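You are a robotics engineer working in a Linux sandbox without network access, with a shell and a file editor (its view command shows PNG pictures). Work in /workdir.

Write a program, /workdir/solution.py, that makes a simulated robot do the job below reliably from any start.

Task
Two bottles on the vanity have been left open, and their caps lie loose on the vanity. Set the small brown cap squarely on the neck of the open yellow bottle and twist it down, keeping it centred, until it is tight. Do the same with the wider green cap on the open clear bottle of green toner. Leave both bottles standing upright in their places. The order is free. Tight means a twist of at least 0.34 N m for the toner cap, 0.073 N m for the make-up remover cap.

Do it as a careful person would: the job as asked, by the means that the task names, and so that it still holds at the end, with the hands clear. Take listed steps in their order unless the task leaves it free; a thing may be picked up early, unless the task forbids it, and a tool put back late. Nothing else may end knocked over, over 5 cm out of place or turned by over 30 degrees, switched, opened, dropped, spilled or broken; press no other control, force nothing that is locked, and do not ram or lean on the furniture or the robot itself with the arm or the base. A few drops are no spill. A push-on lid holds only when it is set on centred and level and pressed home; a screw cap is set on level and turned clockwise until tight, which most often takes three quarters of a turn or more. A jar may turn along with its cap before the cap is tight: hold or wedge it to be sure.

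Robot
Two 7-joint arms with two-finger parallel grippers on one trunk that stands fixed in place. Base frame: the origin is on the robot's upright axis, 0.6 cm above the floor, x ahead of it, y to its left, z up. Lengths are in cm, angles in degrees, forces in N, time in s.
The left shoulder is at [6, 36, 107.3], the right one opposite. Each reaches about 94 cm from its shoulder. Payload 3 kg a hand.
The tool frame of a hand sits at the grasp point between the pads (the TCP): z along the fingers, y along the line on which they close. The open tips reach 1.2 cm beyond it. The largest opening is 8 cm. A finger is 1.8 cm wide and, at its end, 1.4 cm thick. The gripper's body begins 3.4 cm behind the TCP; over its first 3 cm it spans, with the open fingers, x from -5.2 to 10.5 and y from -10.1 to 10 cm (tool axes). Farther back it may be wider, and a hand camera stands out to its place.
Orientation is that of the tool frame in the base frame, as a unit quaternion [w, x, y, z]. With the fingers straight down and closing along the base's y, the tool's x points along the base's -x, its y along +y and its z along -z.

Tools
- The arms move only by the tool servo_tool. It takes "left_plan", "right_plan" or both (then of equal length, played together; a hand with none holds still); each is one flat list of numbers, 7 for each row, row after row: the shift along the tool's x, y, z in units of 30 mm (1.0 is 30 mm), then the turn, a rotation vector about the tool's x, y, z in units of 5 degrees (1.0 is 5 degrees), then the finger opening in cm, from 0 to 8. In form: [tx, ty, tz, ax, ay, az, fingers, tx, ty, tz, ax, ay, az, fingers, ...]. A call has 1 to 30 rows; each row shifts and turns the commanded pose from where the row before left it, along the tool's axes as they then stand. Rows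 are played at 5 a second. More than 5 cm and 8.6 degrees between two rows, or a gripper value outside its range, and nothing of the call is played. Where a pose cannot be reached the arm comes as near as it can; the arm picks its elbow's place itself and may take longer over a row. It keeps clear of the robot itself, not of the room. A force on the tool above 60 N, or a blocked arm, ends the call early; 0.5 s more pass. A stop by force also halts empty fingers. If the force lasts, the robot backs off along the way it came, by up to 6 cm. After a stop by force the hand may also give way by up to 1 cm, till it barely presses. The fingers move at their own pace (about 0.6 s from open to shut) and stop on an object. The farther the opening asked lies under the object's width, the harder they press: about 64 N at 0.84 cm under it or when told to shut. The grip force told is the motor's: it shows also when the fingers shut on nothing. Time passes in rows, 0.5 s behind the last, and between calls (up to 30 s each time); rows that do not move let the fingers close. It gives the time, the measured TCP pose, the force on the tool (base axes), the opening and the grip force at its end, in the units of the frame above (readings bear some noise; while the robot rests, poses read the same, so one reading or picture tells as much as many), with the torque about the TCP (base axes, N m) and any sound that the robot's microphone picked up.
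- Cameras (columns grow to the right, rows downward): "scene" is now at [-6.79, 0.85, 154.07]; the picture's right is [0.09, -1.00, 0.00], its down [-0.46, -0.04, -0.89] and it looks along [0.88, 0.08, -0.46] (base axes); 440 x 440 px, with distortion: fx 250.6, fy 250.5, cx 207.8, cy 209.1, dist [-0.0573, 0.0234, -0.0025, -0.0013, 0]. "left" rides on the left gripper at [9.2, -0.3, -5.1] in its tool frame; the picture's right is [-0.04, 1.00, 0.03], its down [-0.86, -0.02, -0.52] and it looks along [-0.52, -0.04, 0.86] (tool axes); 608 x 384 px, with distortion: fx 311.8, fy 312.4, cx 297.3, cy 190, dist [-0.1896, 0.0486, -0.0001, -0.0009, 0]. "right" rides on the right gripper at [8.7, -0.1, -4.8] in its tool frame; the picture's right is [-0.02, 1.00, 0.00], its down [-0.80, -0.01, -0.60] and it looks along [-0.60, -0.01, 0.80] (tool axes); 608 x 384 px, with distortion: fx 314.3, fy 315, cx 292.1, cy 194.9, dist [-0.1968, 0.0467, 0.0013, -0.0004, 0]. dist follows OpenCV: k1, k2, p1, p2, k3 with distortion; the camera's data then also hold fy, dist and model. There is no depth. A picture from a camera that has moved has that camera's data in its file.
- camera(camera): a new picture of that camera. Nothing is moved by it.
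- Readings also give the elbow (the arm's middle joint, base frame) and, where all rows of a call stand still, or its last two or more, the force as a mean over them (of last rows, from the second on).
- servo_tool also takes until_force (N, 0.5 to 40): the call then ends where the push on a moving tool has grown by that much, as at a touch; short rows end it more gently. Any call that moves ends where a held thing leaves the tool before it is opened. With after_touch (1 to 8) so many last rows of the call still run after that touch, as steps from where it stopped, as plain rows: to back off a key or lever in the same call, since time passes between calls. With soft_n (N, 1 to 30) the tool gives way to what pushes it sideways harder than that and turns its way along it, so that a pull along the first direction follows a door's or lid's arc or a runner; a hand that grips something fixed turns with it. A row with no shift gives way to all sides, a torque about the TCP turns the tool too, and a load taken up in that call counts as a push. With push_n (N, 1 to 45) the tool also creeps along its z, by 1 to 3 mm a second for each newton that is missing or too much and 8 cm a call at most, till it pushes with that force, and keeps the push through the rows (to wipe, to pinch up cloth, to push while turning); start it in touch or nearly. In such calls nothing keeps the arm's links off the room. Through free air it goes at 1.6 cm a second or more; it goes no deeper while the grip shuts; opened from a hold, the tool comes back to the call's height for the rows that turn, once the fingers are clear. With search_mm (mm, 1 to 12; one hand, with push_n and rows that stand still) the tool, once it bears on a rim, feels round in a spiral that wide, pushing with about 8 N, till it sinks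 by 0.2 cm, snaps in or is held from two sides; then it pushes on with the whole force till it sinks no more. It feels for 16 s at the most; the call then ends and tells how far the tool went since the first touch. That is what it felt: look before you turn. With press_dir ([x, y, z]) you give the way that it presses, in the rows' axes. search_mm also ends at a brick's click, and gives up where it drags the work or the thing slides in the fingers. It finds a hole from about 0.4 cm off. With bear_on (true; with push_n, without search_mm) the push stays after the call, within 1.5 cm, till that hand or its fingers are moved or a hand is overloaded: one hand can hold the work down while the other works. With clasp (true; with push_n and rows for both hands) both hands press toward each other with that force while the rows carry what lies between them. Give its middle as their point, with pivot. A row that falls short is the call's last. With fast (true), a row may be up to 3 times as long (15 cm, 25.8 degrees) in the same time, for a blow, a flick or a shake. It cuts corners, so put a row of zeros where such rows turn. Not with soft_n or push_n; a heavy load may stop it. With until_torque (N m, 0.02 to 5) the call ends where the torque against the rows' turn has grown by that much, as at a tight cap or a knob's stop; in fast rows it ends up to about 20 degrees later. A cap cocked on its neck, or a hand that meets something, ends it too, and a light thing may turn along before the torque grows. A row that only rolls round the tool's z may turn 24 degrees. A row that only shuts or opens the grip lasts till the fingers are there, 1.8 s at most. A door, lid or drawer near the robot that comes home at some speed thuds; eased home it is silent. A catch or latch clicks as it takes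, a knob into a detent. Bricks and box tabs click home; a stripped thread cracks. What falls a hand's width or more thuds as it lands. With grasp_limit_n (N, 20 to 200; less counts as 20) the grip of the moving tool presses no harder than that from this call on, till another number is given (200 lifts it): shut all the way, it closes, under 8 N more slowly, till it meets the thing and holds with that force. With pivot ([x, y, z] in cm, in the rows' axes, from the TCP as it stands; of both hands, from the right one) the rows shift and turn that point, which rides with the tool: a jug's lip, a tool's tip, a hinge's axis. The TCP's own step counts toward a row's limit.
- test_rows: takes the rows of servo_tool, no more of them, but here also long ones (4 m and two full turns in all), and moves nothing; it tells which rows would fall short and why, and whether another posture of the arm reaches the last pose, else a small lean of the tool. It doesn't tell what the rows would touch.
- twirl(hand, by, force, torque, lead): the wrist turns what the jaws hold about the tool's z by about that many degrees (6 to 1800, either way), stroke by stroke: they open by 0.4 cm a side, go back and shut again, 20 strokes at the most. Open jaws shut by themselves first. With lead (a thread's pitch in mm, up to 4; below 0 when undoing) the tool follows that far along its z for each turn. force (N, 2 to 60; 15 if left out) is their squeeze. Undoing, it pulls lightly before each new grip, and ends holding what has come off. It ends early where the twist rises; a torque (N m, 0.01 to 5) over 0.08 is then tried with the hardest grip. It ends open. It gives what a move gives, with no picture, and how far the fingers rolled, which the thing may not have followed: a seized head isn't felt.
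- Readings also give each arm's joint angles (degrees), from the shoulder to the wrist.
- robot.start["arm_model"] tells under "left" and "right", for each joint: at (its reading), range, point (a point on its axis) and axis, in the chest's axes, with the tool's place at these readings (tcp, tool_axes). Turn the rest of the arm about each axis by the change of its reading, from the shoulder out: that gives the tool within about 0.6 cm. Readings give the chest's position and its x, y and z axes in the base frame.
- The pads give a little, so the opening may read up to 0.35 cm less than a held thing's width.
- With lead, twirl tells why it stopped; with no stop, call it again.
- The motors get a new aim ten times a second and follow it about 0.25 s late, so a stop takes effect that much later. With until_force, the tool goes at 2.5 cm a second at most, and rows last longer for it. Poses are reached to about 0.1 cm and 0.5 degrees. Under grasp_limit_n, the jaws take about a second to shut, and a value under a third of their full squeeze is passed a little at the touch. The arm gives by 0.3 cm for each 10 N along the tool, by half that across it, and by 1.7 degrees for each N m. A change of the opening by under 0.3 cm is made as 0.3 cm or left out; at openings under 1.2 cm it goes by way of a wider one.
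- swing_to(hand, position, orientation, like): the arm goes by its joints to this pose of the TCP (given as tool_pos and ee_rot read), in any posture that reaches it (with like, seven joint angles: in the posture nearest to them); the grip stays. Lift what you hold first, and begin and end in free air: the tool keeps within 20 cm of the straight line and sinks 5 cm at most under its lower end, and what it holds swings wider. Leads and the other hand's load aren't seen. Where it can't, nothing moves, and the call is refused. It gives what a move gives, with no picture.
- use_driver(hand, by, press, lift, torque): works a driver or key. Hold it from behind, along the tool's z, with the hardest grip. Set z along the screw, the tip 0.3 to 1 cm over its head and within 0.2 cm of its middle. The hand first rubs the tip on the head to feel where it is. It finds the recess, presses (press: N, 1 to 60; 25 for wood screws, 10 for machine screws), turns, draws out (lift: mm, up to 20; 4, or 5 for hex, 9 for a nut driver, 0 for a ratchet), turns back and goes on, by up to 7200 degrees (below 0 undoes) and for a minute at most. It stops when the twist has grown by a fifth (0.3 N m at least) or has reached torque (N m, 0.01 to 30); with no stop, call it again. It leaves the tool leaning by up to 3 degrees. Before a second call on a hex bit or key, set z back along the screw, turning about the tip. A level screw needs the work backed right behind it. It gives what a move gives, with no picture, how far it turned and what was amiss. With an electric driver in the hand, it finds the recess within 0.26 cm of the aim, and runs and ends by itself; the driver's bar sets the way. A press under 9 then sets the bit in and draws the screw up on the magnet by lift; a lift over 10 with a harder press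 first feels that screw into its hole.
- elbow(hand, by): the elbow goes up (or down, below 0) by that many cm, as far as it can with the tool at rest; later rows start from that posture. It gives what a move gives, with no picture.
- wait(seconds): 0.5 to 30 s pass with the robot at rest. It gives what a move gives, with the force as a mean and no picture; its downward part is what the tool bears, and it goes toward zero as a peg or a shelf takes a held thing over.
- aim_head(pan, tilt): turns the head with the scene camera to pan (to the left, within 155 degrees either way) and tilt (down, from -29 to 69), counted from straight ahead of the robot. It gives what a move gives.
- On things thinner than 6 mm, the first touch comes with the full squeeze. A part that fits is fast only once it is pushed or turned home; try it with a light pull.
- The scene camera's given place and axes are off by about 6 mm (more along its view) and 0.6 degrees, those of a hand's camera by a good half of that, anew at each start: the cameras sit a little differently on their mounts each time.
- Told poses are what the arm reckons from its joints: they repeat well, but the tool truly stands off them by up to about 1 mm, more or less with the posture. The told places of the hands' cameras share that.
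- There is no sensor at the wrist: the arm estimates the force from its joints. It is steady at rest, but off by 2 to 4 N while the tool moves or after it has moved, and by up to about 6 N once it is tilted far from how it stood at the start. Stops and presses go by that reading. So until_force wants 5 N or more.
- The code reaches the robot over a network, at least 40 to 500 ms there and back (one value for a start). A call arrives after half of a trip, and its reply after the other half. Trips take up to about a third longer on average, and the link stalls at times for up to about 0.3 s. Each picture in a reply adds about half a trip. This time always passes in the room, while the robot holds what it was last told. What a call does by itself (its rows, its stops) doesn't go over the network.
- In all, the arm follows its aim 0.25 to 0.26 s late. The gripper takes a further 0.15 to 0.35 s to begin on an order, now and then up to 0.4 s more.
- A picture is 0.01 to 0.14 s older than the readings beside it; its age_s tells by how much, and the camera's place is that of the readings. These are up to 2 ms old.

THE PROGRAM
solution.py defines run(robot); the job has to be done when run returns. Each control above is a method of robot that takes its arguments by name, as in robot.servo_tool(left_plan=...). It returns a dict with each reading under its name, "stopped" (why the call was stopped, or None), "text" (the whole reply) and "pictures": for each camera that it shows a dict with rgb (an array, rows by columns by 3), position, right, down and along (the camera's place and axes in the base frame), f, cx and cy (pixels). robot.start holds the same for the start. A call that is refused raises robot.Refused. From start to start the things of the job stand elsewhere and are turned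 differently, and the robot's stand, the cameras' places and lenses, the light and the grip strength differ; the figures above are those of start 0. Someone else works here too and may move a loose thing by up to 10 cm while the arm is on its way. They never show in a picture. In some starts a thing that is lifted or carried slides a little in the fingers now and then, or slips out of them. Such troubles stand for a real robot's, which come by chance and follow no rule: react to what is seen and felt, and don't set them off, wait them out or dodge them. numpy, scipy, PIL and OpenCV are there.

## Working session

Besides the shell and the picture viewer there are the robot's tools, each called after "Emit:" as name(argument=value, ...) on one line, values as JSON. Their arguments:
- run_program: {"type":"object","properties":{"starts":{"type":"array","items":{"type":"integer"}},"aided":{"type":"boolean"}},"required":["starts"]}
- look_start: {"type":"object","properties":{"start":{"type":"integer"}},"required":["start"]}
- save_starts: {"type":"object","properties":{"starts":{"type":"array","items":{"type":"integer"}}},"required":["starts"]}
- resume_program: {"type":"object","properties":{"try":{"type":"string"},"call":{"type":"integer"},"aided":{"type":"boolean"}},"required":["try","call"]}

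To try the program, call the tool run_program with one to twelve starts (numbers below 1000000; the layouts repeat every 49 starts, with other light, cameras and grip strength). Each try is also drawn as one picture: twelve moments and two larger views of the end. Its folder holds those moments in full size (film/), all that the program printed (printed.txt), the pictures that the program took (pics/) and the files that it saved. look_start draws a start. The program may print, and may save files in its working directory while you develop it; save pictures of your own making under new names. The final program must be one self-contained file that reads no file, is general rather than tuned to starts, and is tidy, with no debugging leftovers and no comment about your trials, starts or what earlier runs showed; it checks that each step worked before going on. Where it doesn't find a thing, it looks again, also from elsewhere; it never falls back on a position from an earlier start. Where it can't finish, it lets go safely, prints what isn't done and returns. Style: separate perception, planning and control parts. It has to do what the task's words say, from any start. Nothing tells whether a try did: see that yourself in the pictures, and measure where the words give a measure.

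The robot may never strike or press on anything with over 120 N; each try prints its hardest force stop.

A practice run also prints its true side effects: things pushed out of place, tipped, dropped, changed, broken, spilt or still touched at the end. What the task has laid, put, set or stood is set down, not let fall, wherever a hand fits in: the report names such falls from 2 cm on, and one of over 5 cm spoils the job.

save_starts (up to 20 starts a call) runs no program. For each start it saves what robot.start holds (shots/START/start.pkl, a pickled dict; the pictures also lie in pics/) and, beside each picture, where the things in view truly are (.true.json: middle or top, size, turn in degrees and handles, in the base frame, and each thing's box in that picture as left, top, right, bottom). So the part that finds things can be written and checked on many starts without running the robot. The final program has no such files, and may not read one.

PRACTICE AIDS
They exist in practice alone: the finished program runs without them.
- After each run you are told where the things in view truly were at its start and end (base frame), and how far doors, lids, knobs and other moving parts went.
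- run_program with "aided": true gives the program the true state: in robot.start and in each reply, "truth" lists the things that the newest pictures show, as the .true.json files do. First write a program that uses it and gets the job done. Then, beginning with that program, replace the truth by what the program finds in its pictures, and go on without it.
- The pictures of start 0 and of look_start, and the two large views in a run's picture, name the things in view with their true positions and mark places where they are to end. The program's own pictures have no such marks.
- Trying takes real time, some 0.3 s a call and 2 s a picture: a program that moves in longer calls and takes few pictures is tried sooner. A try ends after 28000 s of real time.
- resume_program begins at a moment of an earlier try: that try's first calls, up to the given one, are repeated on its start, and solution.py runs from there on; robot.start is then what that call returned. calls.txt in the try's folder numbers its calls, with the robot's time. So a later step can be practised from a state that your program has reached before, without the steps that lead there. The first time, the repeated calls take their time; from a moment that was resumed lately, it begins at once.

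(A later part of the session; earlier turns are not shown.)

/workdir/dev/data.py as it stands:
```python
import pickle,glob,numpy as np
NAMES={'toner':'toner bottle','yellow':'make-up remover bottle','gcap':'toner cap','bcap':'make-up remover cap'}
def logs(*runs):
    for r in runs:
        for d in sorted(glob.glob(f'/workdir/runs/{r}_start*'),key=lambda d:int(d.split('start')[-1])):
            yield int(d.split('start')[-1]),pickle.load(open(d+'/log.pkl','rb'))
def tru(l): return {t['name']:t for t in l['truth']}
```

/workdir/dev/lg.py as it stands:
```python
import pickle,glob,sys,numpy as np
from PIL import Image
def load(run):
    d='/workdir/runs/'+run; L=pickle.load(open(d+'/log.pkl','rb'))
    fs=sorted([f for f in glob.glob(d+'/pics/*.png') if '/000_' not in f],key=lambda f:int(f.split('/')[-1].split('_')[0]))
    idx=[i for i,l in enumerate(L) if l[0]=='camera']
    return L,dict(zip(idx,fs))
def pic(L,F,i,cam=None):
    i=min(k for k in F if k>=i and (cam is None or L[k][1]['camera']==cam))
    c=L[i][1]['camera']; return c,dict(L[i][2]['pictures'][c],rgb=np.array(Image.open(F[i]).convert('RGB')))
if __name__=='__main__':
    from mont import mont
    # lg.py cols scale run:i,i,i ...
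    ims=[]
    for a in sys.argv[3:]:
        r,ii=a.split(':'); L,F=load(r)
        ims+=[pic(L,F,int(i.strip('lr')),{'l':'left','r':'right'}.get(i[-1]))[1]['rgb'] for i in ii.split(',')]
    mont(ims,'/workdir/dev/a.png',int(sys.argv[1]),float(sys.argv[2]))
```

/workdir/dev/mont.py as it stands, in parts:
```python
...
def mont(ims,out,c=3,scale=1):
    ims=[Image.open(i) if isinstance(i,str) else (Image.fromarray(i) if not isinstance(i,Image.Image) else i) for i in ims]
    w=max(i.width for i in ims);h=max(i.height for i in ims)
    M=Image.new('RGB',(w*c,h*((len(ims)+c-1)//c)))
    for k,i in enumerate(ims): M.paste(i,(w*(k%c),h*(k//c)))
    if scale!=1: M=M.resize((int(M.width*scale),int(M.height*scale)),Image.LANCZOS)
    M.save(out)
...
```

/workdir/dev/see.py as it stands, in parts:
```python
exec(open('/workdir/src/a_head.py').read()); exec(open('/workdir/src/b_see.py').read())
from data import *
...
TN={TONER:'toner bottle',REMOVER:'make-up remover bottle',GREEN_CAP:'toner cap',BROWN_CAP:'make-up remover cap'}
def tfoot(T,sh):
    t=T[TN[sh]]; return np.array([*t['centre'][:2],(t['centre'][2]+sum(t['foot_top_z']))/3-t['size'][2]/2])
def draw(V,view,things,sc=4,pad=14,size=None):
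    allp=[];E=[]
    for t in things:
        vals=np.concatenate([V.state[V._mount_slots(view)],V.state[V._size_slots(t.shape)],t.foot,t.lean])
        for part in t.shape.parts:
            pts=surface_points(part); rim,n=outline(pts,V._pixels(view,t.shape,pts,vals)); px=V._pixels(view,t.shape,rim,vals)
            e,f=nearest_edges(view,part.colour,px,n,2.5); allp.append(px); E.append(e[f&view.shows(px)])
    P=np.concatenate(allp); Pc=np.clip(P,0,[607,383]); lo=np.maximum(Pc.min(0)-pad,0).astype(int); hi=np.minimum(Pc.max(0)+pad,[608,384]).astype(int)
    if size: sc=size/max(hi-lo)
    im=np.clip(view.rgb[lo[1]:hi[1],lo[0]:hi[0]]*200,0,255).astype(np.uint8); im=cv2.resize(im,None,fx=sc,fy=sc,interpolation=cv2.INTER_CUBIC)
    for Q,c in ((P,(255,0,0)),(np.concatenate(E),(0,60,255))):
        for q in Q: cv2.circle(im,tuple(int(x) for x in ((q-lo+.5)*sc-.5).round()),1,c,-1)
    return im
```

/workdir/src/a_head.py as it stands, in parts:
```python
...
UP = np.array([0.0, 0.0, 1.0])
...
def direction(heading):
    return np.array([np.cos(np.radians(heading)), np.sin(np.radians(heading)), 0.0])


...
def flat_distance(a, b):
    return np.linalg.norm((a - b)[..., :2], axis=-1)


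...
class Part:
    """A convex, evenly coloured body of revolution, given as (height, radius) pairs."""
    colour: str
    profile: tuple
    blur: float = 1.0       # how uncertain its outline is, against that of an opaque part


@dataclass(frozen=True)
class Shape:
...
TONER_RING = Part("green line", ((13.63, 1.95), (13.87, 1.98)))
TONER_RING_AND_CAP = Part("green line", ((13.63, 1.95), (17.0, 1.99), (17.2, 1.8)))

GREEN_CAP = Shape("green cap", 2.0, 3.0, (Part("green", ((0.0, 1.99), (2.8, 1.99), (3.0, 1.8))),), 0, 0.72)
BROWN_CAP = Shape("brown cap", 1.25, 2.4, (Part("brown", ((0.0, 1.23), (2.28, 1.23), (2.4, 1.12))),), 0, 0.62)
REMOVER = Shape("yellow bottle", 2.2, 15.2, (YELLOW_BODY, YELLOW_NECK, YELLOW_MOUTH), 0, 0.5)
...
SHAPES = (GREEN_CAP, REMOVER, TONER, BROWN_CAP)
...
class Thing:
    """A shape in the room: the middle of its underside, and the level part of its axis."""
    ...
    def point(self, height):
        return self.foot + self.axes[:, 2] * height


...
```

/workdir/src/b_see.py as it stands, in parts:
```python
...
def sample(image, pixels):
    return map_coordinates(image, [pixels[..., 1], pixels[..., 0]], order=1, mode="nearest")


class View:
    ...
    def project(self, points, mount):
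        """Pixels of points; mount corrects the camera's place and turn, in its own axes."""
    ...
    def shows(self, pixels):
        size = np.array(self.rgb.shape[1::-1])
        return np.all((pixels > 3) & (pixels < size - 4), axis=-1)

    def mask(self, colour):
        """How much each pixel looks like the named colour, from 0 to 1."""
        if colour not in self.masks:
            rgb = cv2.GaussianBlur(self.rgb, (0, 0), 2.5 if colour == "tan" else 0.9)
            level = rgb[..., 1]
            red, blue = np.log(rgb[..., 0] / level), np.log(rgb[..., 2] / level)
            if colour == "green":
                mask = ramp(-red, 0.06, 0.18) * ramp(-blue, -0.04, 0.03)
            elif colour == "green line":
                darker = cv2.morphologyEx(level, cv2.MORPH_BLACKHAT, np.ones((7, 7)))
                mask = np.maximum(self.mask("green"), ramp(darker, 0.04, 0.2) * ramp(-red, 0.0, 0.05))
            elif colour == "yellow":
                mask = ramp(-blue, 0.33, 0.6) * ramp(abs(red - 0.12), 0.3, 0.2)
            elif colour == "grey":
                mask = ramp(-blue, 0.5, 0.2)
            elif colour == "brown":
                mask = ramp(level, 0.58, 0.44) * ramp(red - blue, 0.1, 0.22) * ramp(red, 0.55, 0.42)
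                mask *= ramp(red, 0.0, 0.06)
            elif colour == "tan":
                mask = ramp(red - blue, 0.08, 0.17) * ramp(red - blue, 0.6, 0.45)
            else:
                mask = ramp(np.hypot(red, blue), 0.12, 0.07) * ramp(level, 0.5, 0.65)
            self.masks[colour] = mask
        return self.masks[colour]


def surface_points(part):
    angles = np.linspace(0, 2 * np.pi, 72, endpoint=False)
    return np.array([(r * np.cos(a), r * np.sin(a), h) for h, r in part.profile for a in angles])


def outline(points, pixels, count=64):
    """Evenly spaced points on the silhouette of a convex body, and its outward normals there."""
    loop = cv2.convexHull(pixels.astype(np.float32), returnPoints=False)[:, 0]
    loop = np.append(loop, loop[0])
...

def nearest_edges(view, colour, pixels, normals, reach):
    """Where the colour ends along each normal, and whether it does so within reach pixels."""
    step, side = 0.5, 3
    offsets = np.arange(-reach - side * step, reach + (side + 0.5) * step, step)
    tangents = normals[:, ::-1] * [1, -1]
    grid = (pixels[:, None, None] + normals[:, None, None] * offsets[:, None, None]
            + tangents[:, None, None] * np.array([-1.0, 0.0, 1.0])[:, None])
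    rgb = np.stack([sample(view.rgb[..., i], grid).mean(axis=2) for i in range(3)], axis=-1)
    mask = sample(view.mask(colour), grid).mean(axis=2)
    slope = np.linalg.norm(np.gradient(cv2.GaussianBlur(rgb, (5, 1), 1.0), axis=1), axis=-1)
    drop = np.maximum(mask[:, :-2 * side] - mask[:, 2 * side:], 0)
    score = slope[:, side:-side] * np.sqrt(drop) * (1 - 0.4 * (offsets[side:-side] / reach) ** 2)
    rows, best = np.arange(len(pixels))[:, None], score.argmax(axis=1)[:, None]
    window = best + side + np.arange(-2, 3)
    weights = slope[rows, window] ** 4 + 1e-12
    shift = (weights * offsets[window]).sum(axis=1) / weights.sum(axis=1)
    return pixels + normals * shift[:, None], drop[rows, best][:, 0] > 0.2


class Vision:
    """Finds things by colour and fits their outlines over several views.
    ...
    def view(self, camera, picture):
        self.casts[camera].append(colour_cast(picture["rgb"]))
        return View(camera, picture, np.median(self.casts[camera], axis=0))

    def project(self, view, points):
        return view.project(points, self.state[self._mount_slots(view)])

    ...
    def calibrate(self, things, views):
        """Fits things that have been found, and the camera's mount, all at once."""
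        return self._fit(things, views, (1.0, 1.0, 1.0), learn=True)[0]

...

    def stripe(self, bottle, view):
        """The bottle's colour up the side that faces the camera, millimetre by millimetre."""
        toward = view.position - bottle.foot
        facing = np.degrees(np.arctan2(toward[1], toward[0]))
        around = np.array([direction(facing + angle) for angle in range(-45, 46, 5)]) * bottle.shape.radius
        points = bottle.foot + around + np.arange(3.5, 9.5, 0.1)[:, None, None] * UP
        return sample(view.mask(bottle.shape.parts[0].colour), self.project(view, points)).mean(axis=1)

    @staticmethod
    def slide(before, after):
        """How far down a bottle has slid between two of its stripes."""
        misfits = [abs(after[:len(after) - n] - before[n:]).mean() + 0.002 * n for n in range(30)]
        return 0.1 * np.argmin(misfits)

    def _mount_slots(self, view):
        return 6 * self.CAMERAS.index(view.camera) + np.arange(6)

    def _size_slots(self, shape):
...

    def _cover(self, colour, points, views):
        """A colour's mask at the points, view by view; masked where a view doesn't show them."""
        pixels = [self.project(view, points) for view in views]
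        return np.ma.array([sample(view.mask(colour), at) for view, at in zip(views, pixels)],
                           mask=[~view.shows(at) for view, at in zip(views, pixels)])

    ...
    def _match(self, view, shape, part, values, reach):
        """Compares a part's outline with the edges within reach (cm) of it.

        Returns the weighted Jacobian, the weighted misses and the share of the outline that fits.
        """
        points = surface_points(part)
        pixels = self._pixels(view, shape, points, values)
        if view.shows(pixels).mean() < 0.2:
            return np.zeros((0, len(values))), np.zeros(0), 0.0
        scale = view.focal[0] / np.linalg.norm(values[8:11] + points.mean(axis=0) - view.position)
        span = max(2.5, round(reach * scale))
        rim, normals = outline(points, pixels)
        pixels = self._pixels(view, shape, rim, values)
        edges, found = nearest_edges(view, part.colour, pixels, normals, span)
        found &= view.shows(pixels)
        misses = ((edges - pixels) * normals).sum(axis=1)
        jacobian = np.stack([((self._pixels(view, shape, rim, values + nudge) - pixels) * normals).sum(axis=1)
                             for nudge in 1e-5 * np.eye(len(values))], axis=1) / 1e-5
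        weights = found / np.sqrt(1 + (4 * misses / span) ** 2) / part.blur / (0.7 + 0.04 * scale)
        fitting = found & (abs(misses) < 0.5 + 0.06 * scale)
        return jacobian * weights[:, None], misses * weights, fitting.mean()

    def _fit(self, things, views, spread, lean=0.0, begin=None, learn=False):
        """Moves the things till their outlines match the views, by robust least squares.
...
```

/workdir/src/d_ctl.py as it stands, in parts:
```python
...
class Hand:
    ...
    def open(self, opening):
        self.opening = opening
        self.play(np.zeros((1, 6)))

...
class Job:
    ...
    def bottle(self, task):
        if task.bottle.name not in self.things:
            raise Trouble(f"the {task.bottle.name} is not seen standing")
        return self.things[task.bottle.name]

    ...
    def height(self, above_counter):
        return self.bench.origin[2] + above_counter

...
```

```bash
cd /workdir; cut -c1-150 runs/012_start14/trace.txt | tail -14; cd dev; python3 - <<'E'
from lg import *
L,F=load('012_start14'); print(list(F)[-6:], list(F)[:8])
E
```

```text
413 547.5 set_cap_on/take_bottle L [58.17 11.64 95.26] F [ 0.  -0.7 -1.6] g 5.51  {'stops so far': '1, the hardest at 65 N'} 
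415 549.5 set_cap_on/take_bottle L [58.16 11.57 95.22] F [ 1.  -0.3 -1.4] g 5.51  {'stops so far': '1, the hardest at 65 N'} 
417 552.3 set_cap_on/take_bottle L [58.16 11.57 95.24] F [ 0.9 -0.4 -1.7] g 4.22 {'grasp_limit_n': 40} {'stops so far': '1, the hardest at 65 N'} 
418 553.8 set_cap_on/pick_cap R [ 58.98 -29.39 115.11] F [-2.5  0.9  1.1] g 4.06  {'stops so far': '1, the hardest at 65 N'} 
419 557.1 set_cap_on/pick_cap R [ 65.33  -2.14 110.11] F [-1.6  1.2  2.6] g 4.06  {'stops so far': '1, the hardest at 65 N'} 
420 558.6 set_cap_on/pick_cap R [ 65.3   -2.12 104.12] F [-0.1  0.4  2.4] g 4.06  {'stops so far': '1, the hardest at 65 N'} 
     SEE measure brown cap [65.27 -2.14 85.44] tilt 0.0 err [-0.03 -0.04  0.04] sup [0.73]
     SEE measure brown cap [65.27 -2.14 85.43] tilt 0.0 err [-0.03 -0.04  0.03] sup [0.73]
423 562.4 set_cap_on/pick_cap R [65.3  -2.08 93.11] F [-0.9  1.1  1.8] g 4.06  {'stops so far': '1, the hardest at 65 N'} 
     SEE measure brown cap [65.29 -2.19 85.41] tilt 0.0 err [-0.01 -0.09  0.01] sup [0.73]
     SEE measure brown cap [65.29 -2.17 85.38] tilt 0.0 err [-0.01 -0.07 -0.02] sup [0.73]
426 565.2 set_cap_on/pick_cap R [65.21 -2.2  89.51] F [-0.2  1.   2.8] g 4.06  {'stops so far': '1, the hardest at 65 N'} 
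     SEE measure brown cap [65.29 -2.15 85.37] tilt 0.0 err [-0.01 -0.05 -0.03] sup [0.59]
     SEE measure None brown cap [[0.42]]
[406, 408, 410, 422, 425, 428] [5, 8, 11, 14, 17, 20, 24, 26]
```

```bash
cd /workdir/dev; cat mont.py; cat > t5.py <<'E'
exec(open('see.py').read())
import lg
from mont import mont
L,F=lg.load('012_start14')
V=Vision(); ims=[]
for i in (5,8,11,14,17,20): V.view(*lg.pic(L,F,i))
for i in (422,425,428):
    c,p=lg.pic(L,F,i); v=V.view(c,p)
    (t,),s=V._fit([Thing(BROWN_CAP,np.array([65.3,-2.1,85.4]))],[v],(.3,.3,.1)); print(t.foot,s)
    ims+=[p['rgb'],draw(V,v,[t],size=380),np.repeat((v.mask('brown')*255).astype(np.uint8)[...,None],3,2)]
mont(ims,'a.png',3,0.9)
E
python3 t5.py
```

```text
import sys,glob
from PIL import Image
def mont(ims,out,c=3,scale=1):
    ims=[Image.open(i) if isinstance(i,str) else (Image.fromarray(i) if not isinstance(i,Image.Image) else i) for i in ims]
    w=max(i.width for i in ims);h=max(i.height for i in ims)
    M=Image.new('RGB',(w*c,h*((len(ims)+c-1)//c)))
    for k,i in enumerate(ims): M.paste(i,(w*(k%c),h*(k//c)))
    if scale!=1: M=M.resize((int(M.width*scale),int(M.height*scale)),Image.LANCZOS)
    M.save(out)
if __name__=='__main__':
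    mont(sys.argv[4:],sys.argv[1],int(sys.argv[2]),float(sys.argv[3]))
[65.29 -2.31 85.39] [[0.7]]
[65.28 -2.32 85.39] [[0.66]]
[65.37 -2.51 85.41] [[0.58]]
```

View /workdir/dev/a.png

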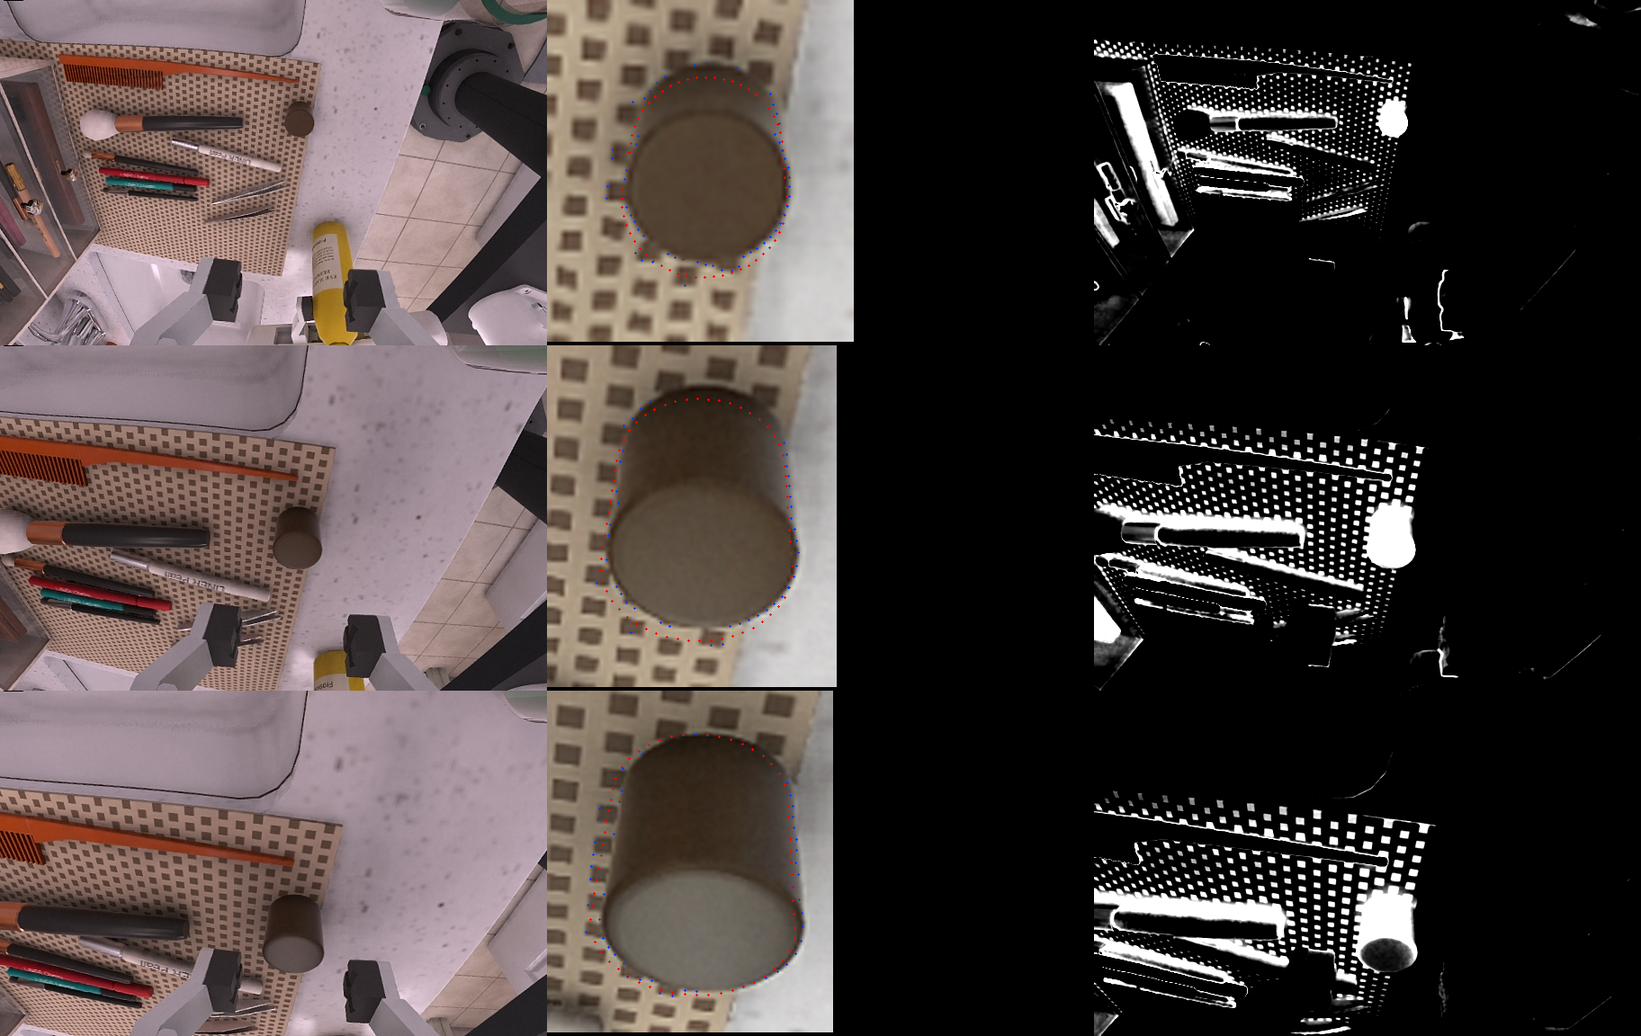

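```bash
cd /workdir; cat dev/data.py; python3 - <<'E'
import re
s=open('src/b_see.py').read()
s=s.replace('''def nearest_edges(view, colour, pixels, normals, reach):
    """Where the colour ends along each normal, and whether it does so within reach pixels."""''','''def nearest_edges(view, mask, pixels, normals, reach):
    """Where the masked colour ends along each normal, and whether it does so within reach pixels."""''')
s=s.replace('''    grid = (pixels[:, None, None] + normals[:, None, None] * offsets[:, None, None]
            + tangents[:, None, None] * np.array([-1.0, 0.0, 1.0])[:, None])
    rgb = np.stack([sample(view.rgb[..., i], grid).mean(axis=2) for i in range(3)], axis=-1)
    mask = sample(view.mask(colour), grid).mean(axis=2)
''','''    probes = (pixels[:, None, None] + normals[:, None, None] * offsets[:, None, None]
              + tangents[:, None, None] * np.array([-1.0, 0.0, 1.0])[:, None])
    rgb = np.stack([sample(view.rgb[..., i], probes).mean(axis=2) for i in range(3)], axis=-1)
    inside = sample(mask, probes).mean(axis=2)
''')
s=s.replace("drop = np.maximum(mask[:, :-2 * side] - mask[:, 2 * side:], 0)","drop = np.maximum(inside[:, :-2 * side] - inside[:, 2 * side:], 0)")
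s=s.replace('''        return self.masks[colour]

''','''        return self.masks[colour]

    def solid_mask(self, colour, speck):
        """The colour's mask without specks narrower than so many pixels."""
        size = 2 * int(min(speck, 40) / 2) + 1
        if (colour, size) not in self.masks:
            disc = cv2.getStructuringElement(cv2.MORPH_ELLIPSE, (size, size))
            self.masks[colour, size] = cv2.morphologyEx(self.mask(colour), cv2.MORPH_OPEN, disc)
        return self.masks[colour, size]

''')
s=s.replace("edges, found = nearest_edges(view, part.colour, pixels, normals, span)","edges, found = nearest_edges(view, view.solid_mask(part.colour, part.speck * scale), pixels, normals, span)")
open('src/b_see.py','w').write(s)
s=open('src/a_head.py').read()
s=s.replace('''against that of an opaque part
''','''against that of an opaque part
    speck: float = 0.0      # narrower patches of its colour are something else, like the mat's dots
''')
s=s.replace('''GREEN_CAP = Shape("green cap", 2.0, 3.0, (Part("green", ((0.0, 1.99), (2.8, 1.99), (3.0, 1.8))),), 0, 0.72)
BROWN_CAP = Shape("brown cap", 1.25, 2.4, (Part("brown", ((0.0, 1.23), (2.28, 1.23), (2.4, 1.12))),), 0, 0.62)''','''GREEN_CAP = Shape("green cap", 2.0, 3.0, (GREEN_SHELL,), 0, 0.72)
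BROWN_CAP = Shape("brown cap", 1.25, 2.4, (BROWN_SHELL,), 0, 0.62)''')
s=s.replace('''(17.2, 1.8)))
''','''(17.2, 1.8)))
GREEN_SHELL = Part("green", ((0.0, 1.99), (2.8, 1.99), (3.0, 1.8)))
BROWN_SHELL = Part("brown", ((0.0, 1.23), (2.28, 1.23), (2.4, 1.12)), speck=0.7)
''')
open('src/a_head.py','w').write(s)
s=open('dev/see.py').read()
s=s.replace("nearest_edges(view,part.colour,px,n,2.5)","nearest_edges(view,view.mask(part.colour),px,n,2.5)")
open('dev/see.py','w').write(s)
E
cd dev; cat > t6.py <<'E'
exec(open('see.py').read())
import glob,pickle,sys
from multiprocessing import Pool
def one(d):
    out=[d[-11:]]
    L=pickle.load(open(d+'/log.pkl','rb')); V=Vision(); T={}
    vs=[]
    for l in L:
        if l['tag'] in('s0','s1','s2','s3','s4'):
            vs.append(V.view('right',l['pic'])); T.update({t['name']:t for t in l['truth']})
    V.calibrate([Thing(s,tfoot(T,s)) for s in SHAPES],vs)
    for sh in (BROWN_CAP,replace(BROWN_CAP,parts=(replace(BROWN_SHELL,speck=0),)),GREEN_CAP):
      row=[]
      for l in L:
        if l['cam']!='right' or l['tag'] not in('hover','gripped','lifted','neck','over','seated','tight'): continue
        T={t['name']:t for t in l['truth']}; n=TN[BROWN_CAP if 'brown' in sh.name else sh]
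        if n not in T: continue
        c=np.array(T[n]['centre'])
        if flat_distance(c,np.array(l['state']['right_tool_pos']))>1.5: continue
        v=V.view('right',l['pic'])
        (t,),s=V._fit([Thing(sh,c-UP*sh.height/2+[.15,-.1,.1*(l['tag']!='hover')])],[v],(.3,.3,.1) if l['tag']=='hover' else (.5,.5,.7))
        row.append('%s %.2f e%.2f/%+.2f'%(l['tag'][:3],s[0,0],flat_distance(t.foot,c),(t.point(sh.height/2)-c)[2]))
      out.append('  %s%.1f '%(sh.name[0],sh.parts[0].speck)+' | '.join(row))
    return '\n'.join(out)
with Pool(4) as p: print('\n'.join(p.map(one,sorted(glob.glob('/workdir/runs/011_*')))))
E
python3 t6.py; nproc
```

```text
import pickle,glob,numpy as np
NAMES={'toner':'toner bottle','yellow':'make-up remover bottle','gcap':'toner cap','bcap':'make-up remover cap'}
def logs(*runs):
    for r in runs:
        for d in sorted(glob.glob(f'/workdir/runs/{r}_start*'),key=lambda d:int(d.split('start')[-1])):
            yield int(d.split('start')[-1]),pickle.load(open(d+'/log.pkl','rb'))
def tru(l): return {t['name']:t for t in l['truth']}
2multiprocessing.pool.RemoteTraceback: 
"""
Traceback (most recent call last):
  File "/workdir/dev/t6.py", line 11, in one
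    V.calibrate([Thing(s,tfoot(T,s)) for s in SHAPES],vs)
                         ~~~~~^^^^^
  File "<string>", line 6, in tfoot
KeyError: 'make-up remover cap'
"""

The above exception was the direct cause of the following exception:

Traceback (most recent call last):
  File "/workdir/dev/t6.py", line 25, in <module>
    with Pool(4) as p: print('\n'.join(p.map(one,sorted(glob.glob('/workdir/runs/011_*')))))
                                       ~~~~~^^^^^^^^^^^^^^^^^^^^^^^^^^^^^^^^^^^^^^^^^^^^^^
KeyError: 'make-up remover cap'
```

```bash
cd /workdir/dev; sed -i 's/for s in SHAPES\],vs)/for s in SHAPES if TN[s] in T],vs)/' t6.py; OMP_NUM_THREADS=1 python3 t6.py
```

```text
011_start13
  b0.7 
  b0.0 
  g0.0 
011_start14
  b0.7 hov 0.75 e0.20/+0.04 | gri 0.55 e0.21/+0.19 | lif 0.83 e0.18/+0.07 | nec 0.84 e0.11/+0.07 | nec 0.78 e0.13/+0.07 | ove 0.73 e0.06/+0.19 | sea 0.77 e0.10/+0.01 | tig 0.69 e0.10/-0.03
  b0.0 hov 0.66 e0.20/+0.05 | gri 0.50 e0.23/+0.21 | lif 0.75 e0.14/+0.10 | nec 0.86 e0.10/+0.08 | nec 0.81 e0.13/+0.08 | ove 0.69 e0.16/+0.26 | sea 0.83 e0.09/+0.02 | tig 0.77 e0.13/-0.05
  g0.0 hov 0.98 e0.04/+0.11 | gri 0.89 e0.07/+0.11 | lif 0.92 e0.11/+0.17 | nec 0.86 e0.11/+0.17 | nec 0.94 e0.08/+0.12 | ove 0.91 e0.10/+0.13 | sea 0.66 e0.33/+0.24 | tig 0.78 e0.31/+0.24
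011_start17
  b0.7 hov 0.91 e0.04/+0.06 | gri 0.58 e0.47/+0.33 | lif 0.72 e0.23/+0.29 | nec 0.75 e0.00/+0.09 | nec 0.53 e0.42/+0.42 | ove 0.58 e0.27/+0.34 | sea 0.62 e0.29/+0.24 | tig 0.67 e0.13/+0.21
  b0.0 hov 0.86 e0.04/+0.06 | gri 0.55 e0.52/+0.36 | lif 0.69 e0.28/+0.32 | nec 0.86 e0.01/+0.10 | nec 0.55 e0.08/+0.14 | ove 0.55 e0.21/+0.30 | sea 0.69 e0.55/+0.48 | tig 0.69 e0.09/+0.17
  g0.0 hov 0.97 e0.10/+0.13 | gri 0.92 e0.05/+0.18 | lif 0.91 e0.11/+0.20 | nec 0.89 e0.05/+0.22 | nec 0.86 e0.12/+0.26 | ove 0.92 e0.15/+0.17 | sea 0.88 e0.19/+0.24 | tig 0.81 e0.32/+0.27
011_start22
  b0.7 hov 0.56 e0.16/-0.07 | gri 0.56 e0.15/-0.16 | lif 0.48 e0.30/-0.49 | nec 0.48 e0.16/-0.26 | nec 0.45 e0.16/-0.10 | ove 0.53 e0.23/-0.24 | sea 0.50 e0.40/-0.45 | tig 0.48 e0.11/-0.05
  b0.0 hov 0.61 e0.20/-0.03 | gri 0.66 e0.16/-0.11 | lif 0.53 e0.10/-0.26 | nec 0.50 e0.15/-0.17 | nec 0.44 e0.16/-0.10 | ove 0.52 e0.43/-0.46 | sea 0.52 e0.47/-0.51 | tig 0.59 e0.11/-0.06
  g0.0 hov 0.97 e0.10/-0.03 | gri 0.69 e0.13/-0.14 | lif 0.70 e0.13/-0.08 | nec 0.67 e0.15/-0.04 | nec 0.67 e0.09/-0.05 | ove 0.67 e0.10/-0.08 | sea 0.62 e0.09/-0.01 | tig 0.56 e0.27/-0.14
011_start23
  b0.7 hov 0.77 e0.19/+0.01 | gri 0.66 e0.30/+0.15 | lif 0.66 e0.30/+0.07 | nec 0.70 e0.18/+0.07 | nec 0.59 e0.09/+0.08 | ove 0.61 e0.08/+0.02 | sea 0.48 e0.09/+0.05 | tig 0.48 e0.05/+0.00
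  b0.0 hov 0.66 e0.20/+0.02 | gri 0.50 e0.35/+0.19 | lif 0.59 e0.30/+0.07 | nec 0.72 e0.25/+0.13 | nec 0.58 e0.25/+0.22 | ove 0.55 e0.16/+0.10 | sea 0.53 e0.21/+0.15 | tig 0.56 e0.04/-0.04
  g0.0 hov 1.00 e0.17/+0.06 | gri 0.59 e0.19/+0.07 | lif 0.64 e0.30/+0.20 | nec 0.64 e0.26/+0.24 | nec 0.69 e0.23/+0.19 | ove 0.62 e0.18/+0.21 | sea 0.61 e0.17/+0.14 | tig 0.52 e0.34/-0.11
011_start26
  b0.7 hov 0.52 e0.07/+0.03 | gri 0.30 e0.59/-0.07 | lif 0.44 e0.07/+0.10 | nec 0.45 e0.02/+0.06 | nec 0.42 e0.25/+0.25 | ove 0.44 e0.19/+0.30 | sea 0.42 e0.13/+0.11 | tig 0.41 e0.02/+0.09
  b0.0 hov 0.48 e0.28/+0.09 | gri 0.28 e0.61/-0.05 | lif 0.34 e0.42/+0.38 | nec 0.45 e0.02/+0.07 | nec 0.42 e0.36/+0.33 | ove 0.44 e0.22/+0.32 | sea 0.39 e0.15/+0.13 | tig 0.41 e0.02/+0.09
  g0.0 hov 0.94 e0.04/+0.13 | gri 0.47 e0.17/+0.27 | lif 0.48 e0.08/+0.29 | nec 0.47 e0.16/+0.22 | nec 0.47 e0.11/+0.23 | ove 0.39 e0.12/+0.21 | sea 0.41 e0.21/+0.27 | tig 0.61 e0.09/-0.35
011_start28
  b0.7 hov 0.80 e0.06/+0.02 | gri 0.84 e0.27/+0.10 | lif 0.91 e0.13/+0.01 | nec 0.80 e0.11/-0.03 | nec 0.80 e0.12/-0.01 | ove 0.75 e0.13/+0.03 | sea 0.78 e0.12/+0.01 | tig 0.83 e0.11/+0.01
  b0.0 hov 0.72 e0.06/+0.02 | gri 0.61 e0.45/+0.28 | lif 0.84 e0.14/+0.02 | nec 0.86 e0.11/-0.02 | nec 0.78 e0.12/-0.01 | ove 0.77 e0.15/+0.04 | sea 0.70 e0.13/+0.02 | tig 0.86 e0.08/-0.01
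  g0.0 hov 0.95 e0.04/+0.07 | gri 0.89 e0.10/+0.08 | lif 0.84 e0.13/+0.08 | nec 0.94 e0.15/+0.05 | nec 0.89 e0.07/+0.02 | ove 0.81 e0.09/+0.08 | sea 0.62 e0.55/+0.19 | tig 0.78 e0.34/+0.09
011_start30
  b0.7 hov 0.84 e0.15/+0.02 | gri 0.61 e0.24/+0.10 | lif 0.95 e0.09/-0.02 | nec 0.84 e0.08/-0.06 | nec 0.70 e0.09/+0.02 | ove 0.59 e0.13/+0.03 | sea 0.64 e0.20/+0.14 | tig 0.66 e0.17/+0.08
  b0.0 hov 0.80 e0.15/+0.01 | gri 0.52 e0.31/+0.16 | lif 0.84 e0.10/-0.01 | nec 0.86 e0.09/-0.05 | nec 0.69 e0.07/+0.01 | ove 0.66 e0.12/+0.01 | sea 0.64 e0.14/+0.07 | tig 0.70 e0.12/+0.03
  g0.0 hov 0.98 e0.16/+0.08 | gri 0.88 e0.18/+0.12 | lif 0.88 e0.18/+0.14 | nec 0.84 e0.23/+0.13 | nec 0.83 e0.11/+0.10 | ove 0.81 e0.21/+0.14 | sea 0.78 e0.30/+0.20 | tig 0.84 e0.50/+0.20
```

```bash
cd /workdir/dev; cat > t7.py <<'E'
exec(open('see.py').read())
import glob,pickle,sys
from mont import mont
ims=[]
for st in (17,22,23,26):
    L=pickle.load(open(f'/workdir/runs/011_start{st}/log.pkl','rb')); V=Vision()
    for l in L:
        if l['tag'] in('s0','s1','s2','s3','s4'): V.view('right',l['pic'])
    for sh in (BROWN_CAP,GREEN_CAP):
      for l in L:
        if l['cam']!='right' or l['tag'] not in(('gripped','over','seated') if sh is BROWN_CAP else ('gripped','seated')): continue
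        T={t['name']:t for t in l['truth']}; n=TN[sh]
        if n not in T: continue
        c=np.array(T[n]['centre'])
        if flat_distance(c,np.array(l['state']['right_tool_pos']))>1.5: continue
        v=V.view('right',l['pic']); x,y=V.project(v,c).astype(int); y=max(y,100)
        ims.append(np.clip(v.rgb*200,0,255).astype(np.uint8)[y-100:y+100,x-100:x+100])
        if l['tag']=='gripped': ims.append(np.repeat((v.mask(sh.parts[0].colour)*255).astype(np.uint8)[y-100:y+100,x-100:x+100,None],3,2))
mont(ims,'a.png',7,1.15)
E
python3 t7.py
```

```text
(no output)
```

View /workdir/dev/a.png

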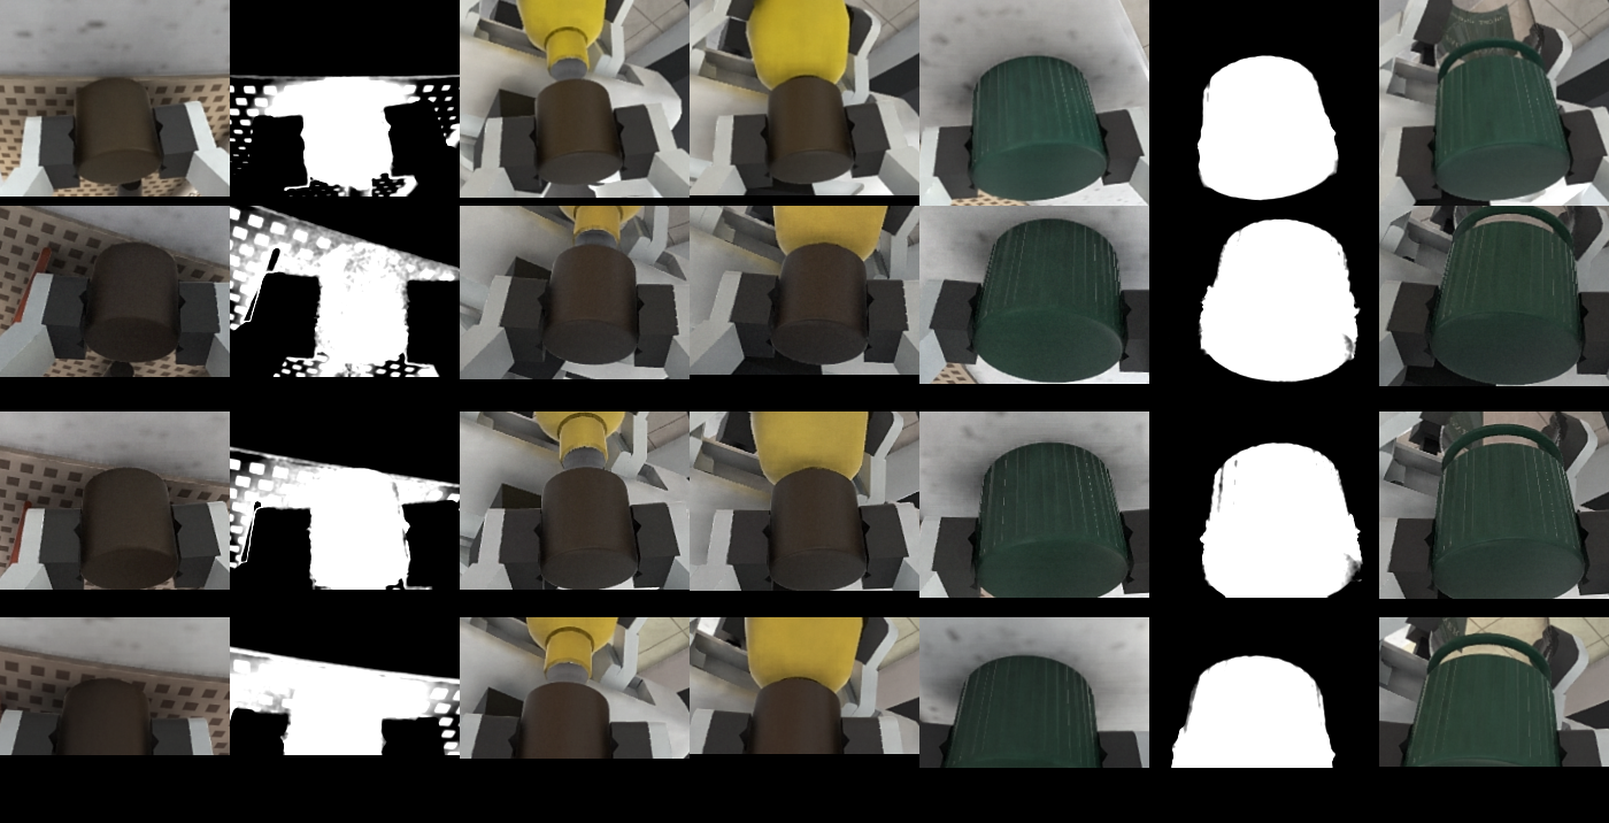

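```bash
cd /workdir; python3 - <<'E'
s=open('src/b_see.py').read()
old=s[s.index('    def stripe(self, bottle, view):'):s.index('    @staticmethod\n    def slide')]
new='''    def rim_drop(self, cap, view):
        """How much lower than expected the rim of a cap between the fingers is. None if none shows."""
        heights = np.arange(1.3, -2.5, -0.025)
        pixels = self._face(cap, view, heights, span=30)
        colours = np.log([sample(view.rgb[..., i], pixels).mean(axis=1) for i in range(3)]).T
        steps = np.linalg.norm(colours[6:] - colours[:-6], axis=1)
        if steps.max() < 0.2:
            return None
        first = np.argmax(steps >= 0.2)
        return -heights[3 + first + steps[first:first + 8].argmax()]

    def stripe(self, bottle, view):
        """The bottle's colour up the side that faces the camera, millimetre by millimetre."""
        pixels = self._face(bottle, view, np.arange(3.5, 9.5, 0.1), span=45)
        return sample(view.mask(bottle.shape.parts[0].colour), pixels).mean(axis=1)

'''
s=s.replace(old,new)
s=s.replace('''    def _cover(self, colour''','''    def _face(self, thing, view, heights, span):
        """Pixels on the side of a thing that faces the camera, one row for each height."""
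        toward = view.position - thing.foot
        facing = np.degrees(np.arctan2(toward[1], toward[0]))
        around = np.array([direction(facing + angle) for angle in np.linspace(-span, span, 19)])
        return self.project(view, thing.foot + around * thing.shape.radius + heights[:, None, None] * UP)

    def _cover(self, colour''')
open('src/b_see.py','w').write(s)
E
cd dev; cat > t8.py <<'E'
exec(open('see.py').read())
import glob,pickle,sys
from multiprocessing import Pool
def one(d):
    out=[d[-11:]]
    L=pickle.load(open(d+'/log.pkl','rb')); V=Vision(); T={}
    vs=[]
    for l in L:
        if l['tag'] in('s0','s1','s2','s3','s4'):
            vs.append(V.view('right',l['pic'])); T.update({t['name']:t for t in l['truth']})
    V.calibrate([Thing(s,tfoot(T,s)) for s in SHAPES if TN[s] in T],vs)
    for sh in (BROWN_CAP,GREEN_CAP):
      row=[]
      for l in L:
        if l['cam']!='right' or l['tag'] not in('gripped','lifted','neck','over','seated','tight'): continue
        T={t['name']:t for t in l['truth']}; n=TN[sh]
        if n not in T: continue
        c=np.array(T[n]['centre'])
        if flat_distance(c,np.array(l['state']['right_tool_pos']))>1.5: continue
        v=V.view('right',l['pic'])
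        r=[V.rim_drop(Thing(sh,c-UP*(sh.height/2-dz)),v) for dz in (0,1)]
        row.append('%s %+.2f %.2f'%(l['tag'][:3],*[9 if x is None else x for x in r]))
      out.append('  %s '%(sh.name[0])+' | '.join(row))
    return '\n'.join(out)
with Pool(2) as p: print('\n'.join(p.map(one,sorted(glob.glob('/workdir/runs/011_*'))[1:])))
import json
G={}
for f in glob.glob('/workdir/shots/*/pics/*.true.json'):
    j=json.load(open(f)); j=j if isinstance(j,list) else j.get('things',j)
    for t in j:
        if t['name']=='toner cap': G[int(f.split('/')[3])]=t.get('centre') or t.get('middle')
print(sorted((round(float(np.hypot(c[0]-6,c[1]+9.5+36)),1),k,c[:2]) for k,c in G.items()))
E
OMP_NUM_THREADS=1 python3 t8.py
```

```text
011_start14
  b gri -0.18 0.82 | lif -0.25 0.75 | nec -0.20 0.80 | nec -0.23 0.77 | ove -0.23 0.77 | sea -0.13 0.87 | tig -0.08 0.92
  g gri -0.20 0.80 | lif -0.33 0.67 | nec -0.25 0.75 | nec -0.25 0.75 | ove -0.28 0.72 | sea -0.25 0.75 | tig -0.25 0.75
011_start17
  b gri -0.10 0.90 | lif -0.15 0.85 | nec -0.13 0.87 | nec -0.13 0.87 | ove -0.15 0.85 | sea -0.03 0.97 | tig -0.13 0.87
  g gri -0.15 0.85 | lif -0.13 0.87 | nec -0.23 0.77 | nec -0.18 0.82 | ove -0.08 0.92 | sea -0.18 0.82 | tig -0.18 0.82
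011_start22
  b gri +0.12 -1.23 | lif +0.20 -1.18 | nec +0.12 1.12 | nec +0.05 1.05 | ove +0.02 1.02 | sea +0.05 -1.23 | tig -0.00 1.00
  g gri +0.07 1.07 | lif +0.15 1.15 | nec -0.03 0.97 | nec +0.07 1.07 | ove +0.07 1.07 | sea -0.03 0.97 | tig +0.10 1.10
011_start23
  b gri +0.10 1.10 | lif +0.15 1.15 | nec +0.07 1.07 | nec -0.03 0.97 | ove +0.02 1.02 | sea +0.02 1.02 | tig +0.05 1.05
  g gri +0.07 1.07 | lif +0.05 1.05 | nec -0.00 1.00 | nec +0.05 1.05 | ove -0.03 0.97 | sea +0.02 1.02 | tig +0.12 1.12
011_start26
  b gri -0.03 0.97 | lif -0.05 0.95 | nec -0.05 0.95 | nec -0.08 0.92 | ove -0.18 0.82 | sea +0.05 1.05 | tig -0.08 0.92
  g gri -0.13 0.87 | lif -0.23 0.77 | nec -0.10 0.90 | nec -0.15 0.85 | ove -0.13 0.87 | sea -0.10 0.90 | tig -0.00 1.00
011_start28
  b gri -0.18 -1.23 | lif +0.10 1.10 | nec +0.10 1.10 | nec +0.07 1.07 | ove +0.02 1.02 | sea +0.07 1.07 | tig +0.07 1.07
  g gri -0.00 1.00 | lif +0.02 1.02 | nec +0.10 1.10 | nec -0.00 1.00 | ove -0.00 1.00 | sea -0.03 0.97 | tig +0.02 1.02
011_start30
  b gri +0.07 1.07 | lif +0.07 1.07 | nec +0.10 1.10 | nec +0.02 1.02 | ove +0.05 1.05 | sea -0.00 1.00 | tig +0.02 1.02
  g gri +0.05 1.05 | lif +0.02 1.02 | nec +0.10 1.10 | nec -0.00 1.00 | ove +0.07 1.07 | sea +0.10 1.10 | tig +0.07 1.07
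[(61.0, 35, [55.7, -10.2]), (61.4, 13, [53.8, -6.9]), (63.8, 32, [56.3, -6.3]), (64.8, 0, [56.1, -4.4]), (66.0, 2, [58.1, -5.0]), (66.2, 19, [55.5, -1.5]), (67.8, 10, [58.2, -2.2]), (69.2, 12, [54.8, 3.5]), (70.0, 5, [61.6, -2.9]), (70.3, 21, [61.5, -2.3]), (70.3, 33, [57.6, 2.3]), (70.5, 11, [56.9, 3.3]), (70.8, 23, [63.2, -3.8]), (70.9, 1, [56.6, 4.1]), (71.0, 9, [58.1, 2.7]), (71.7, 18, [61.8, -0.5]), (71.8, 15, [61.1, 0.6]), (73.5, 17, [58.4, 6.0]), (73.6, 27, [59.7, 4.9]), (73.7, 4, [62.5, 1.8]), (73.7, 34, [59.9, 4.8]), (73.8, 14, [58.9, 6.0]), (74.9, 30, [62.1, 4.2]), (75.0, 28, [58.8, 7.8]), (77.4, 26, [63.0, 6.9])]
```

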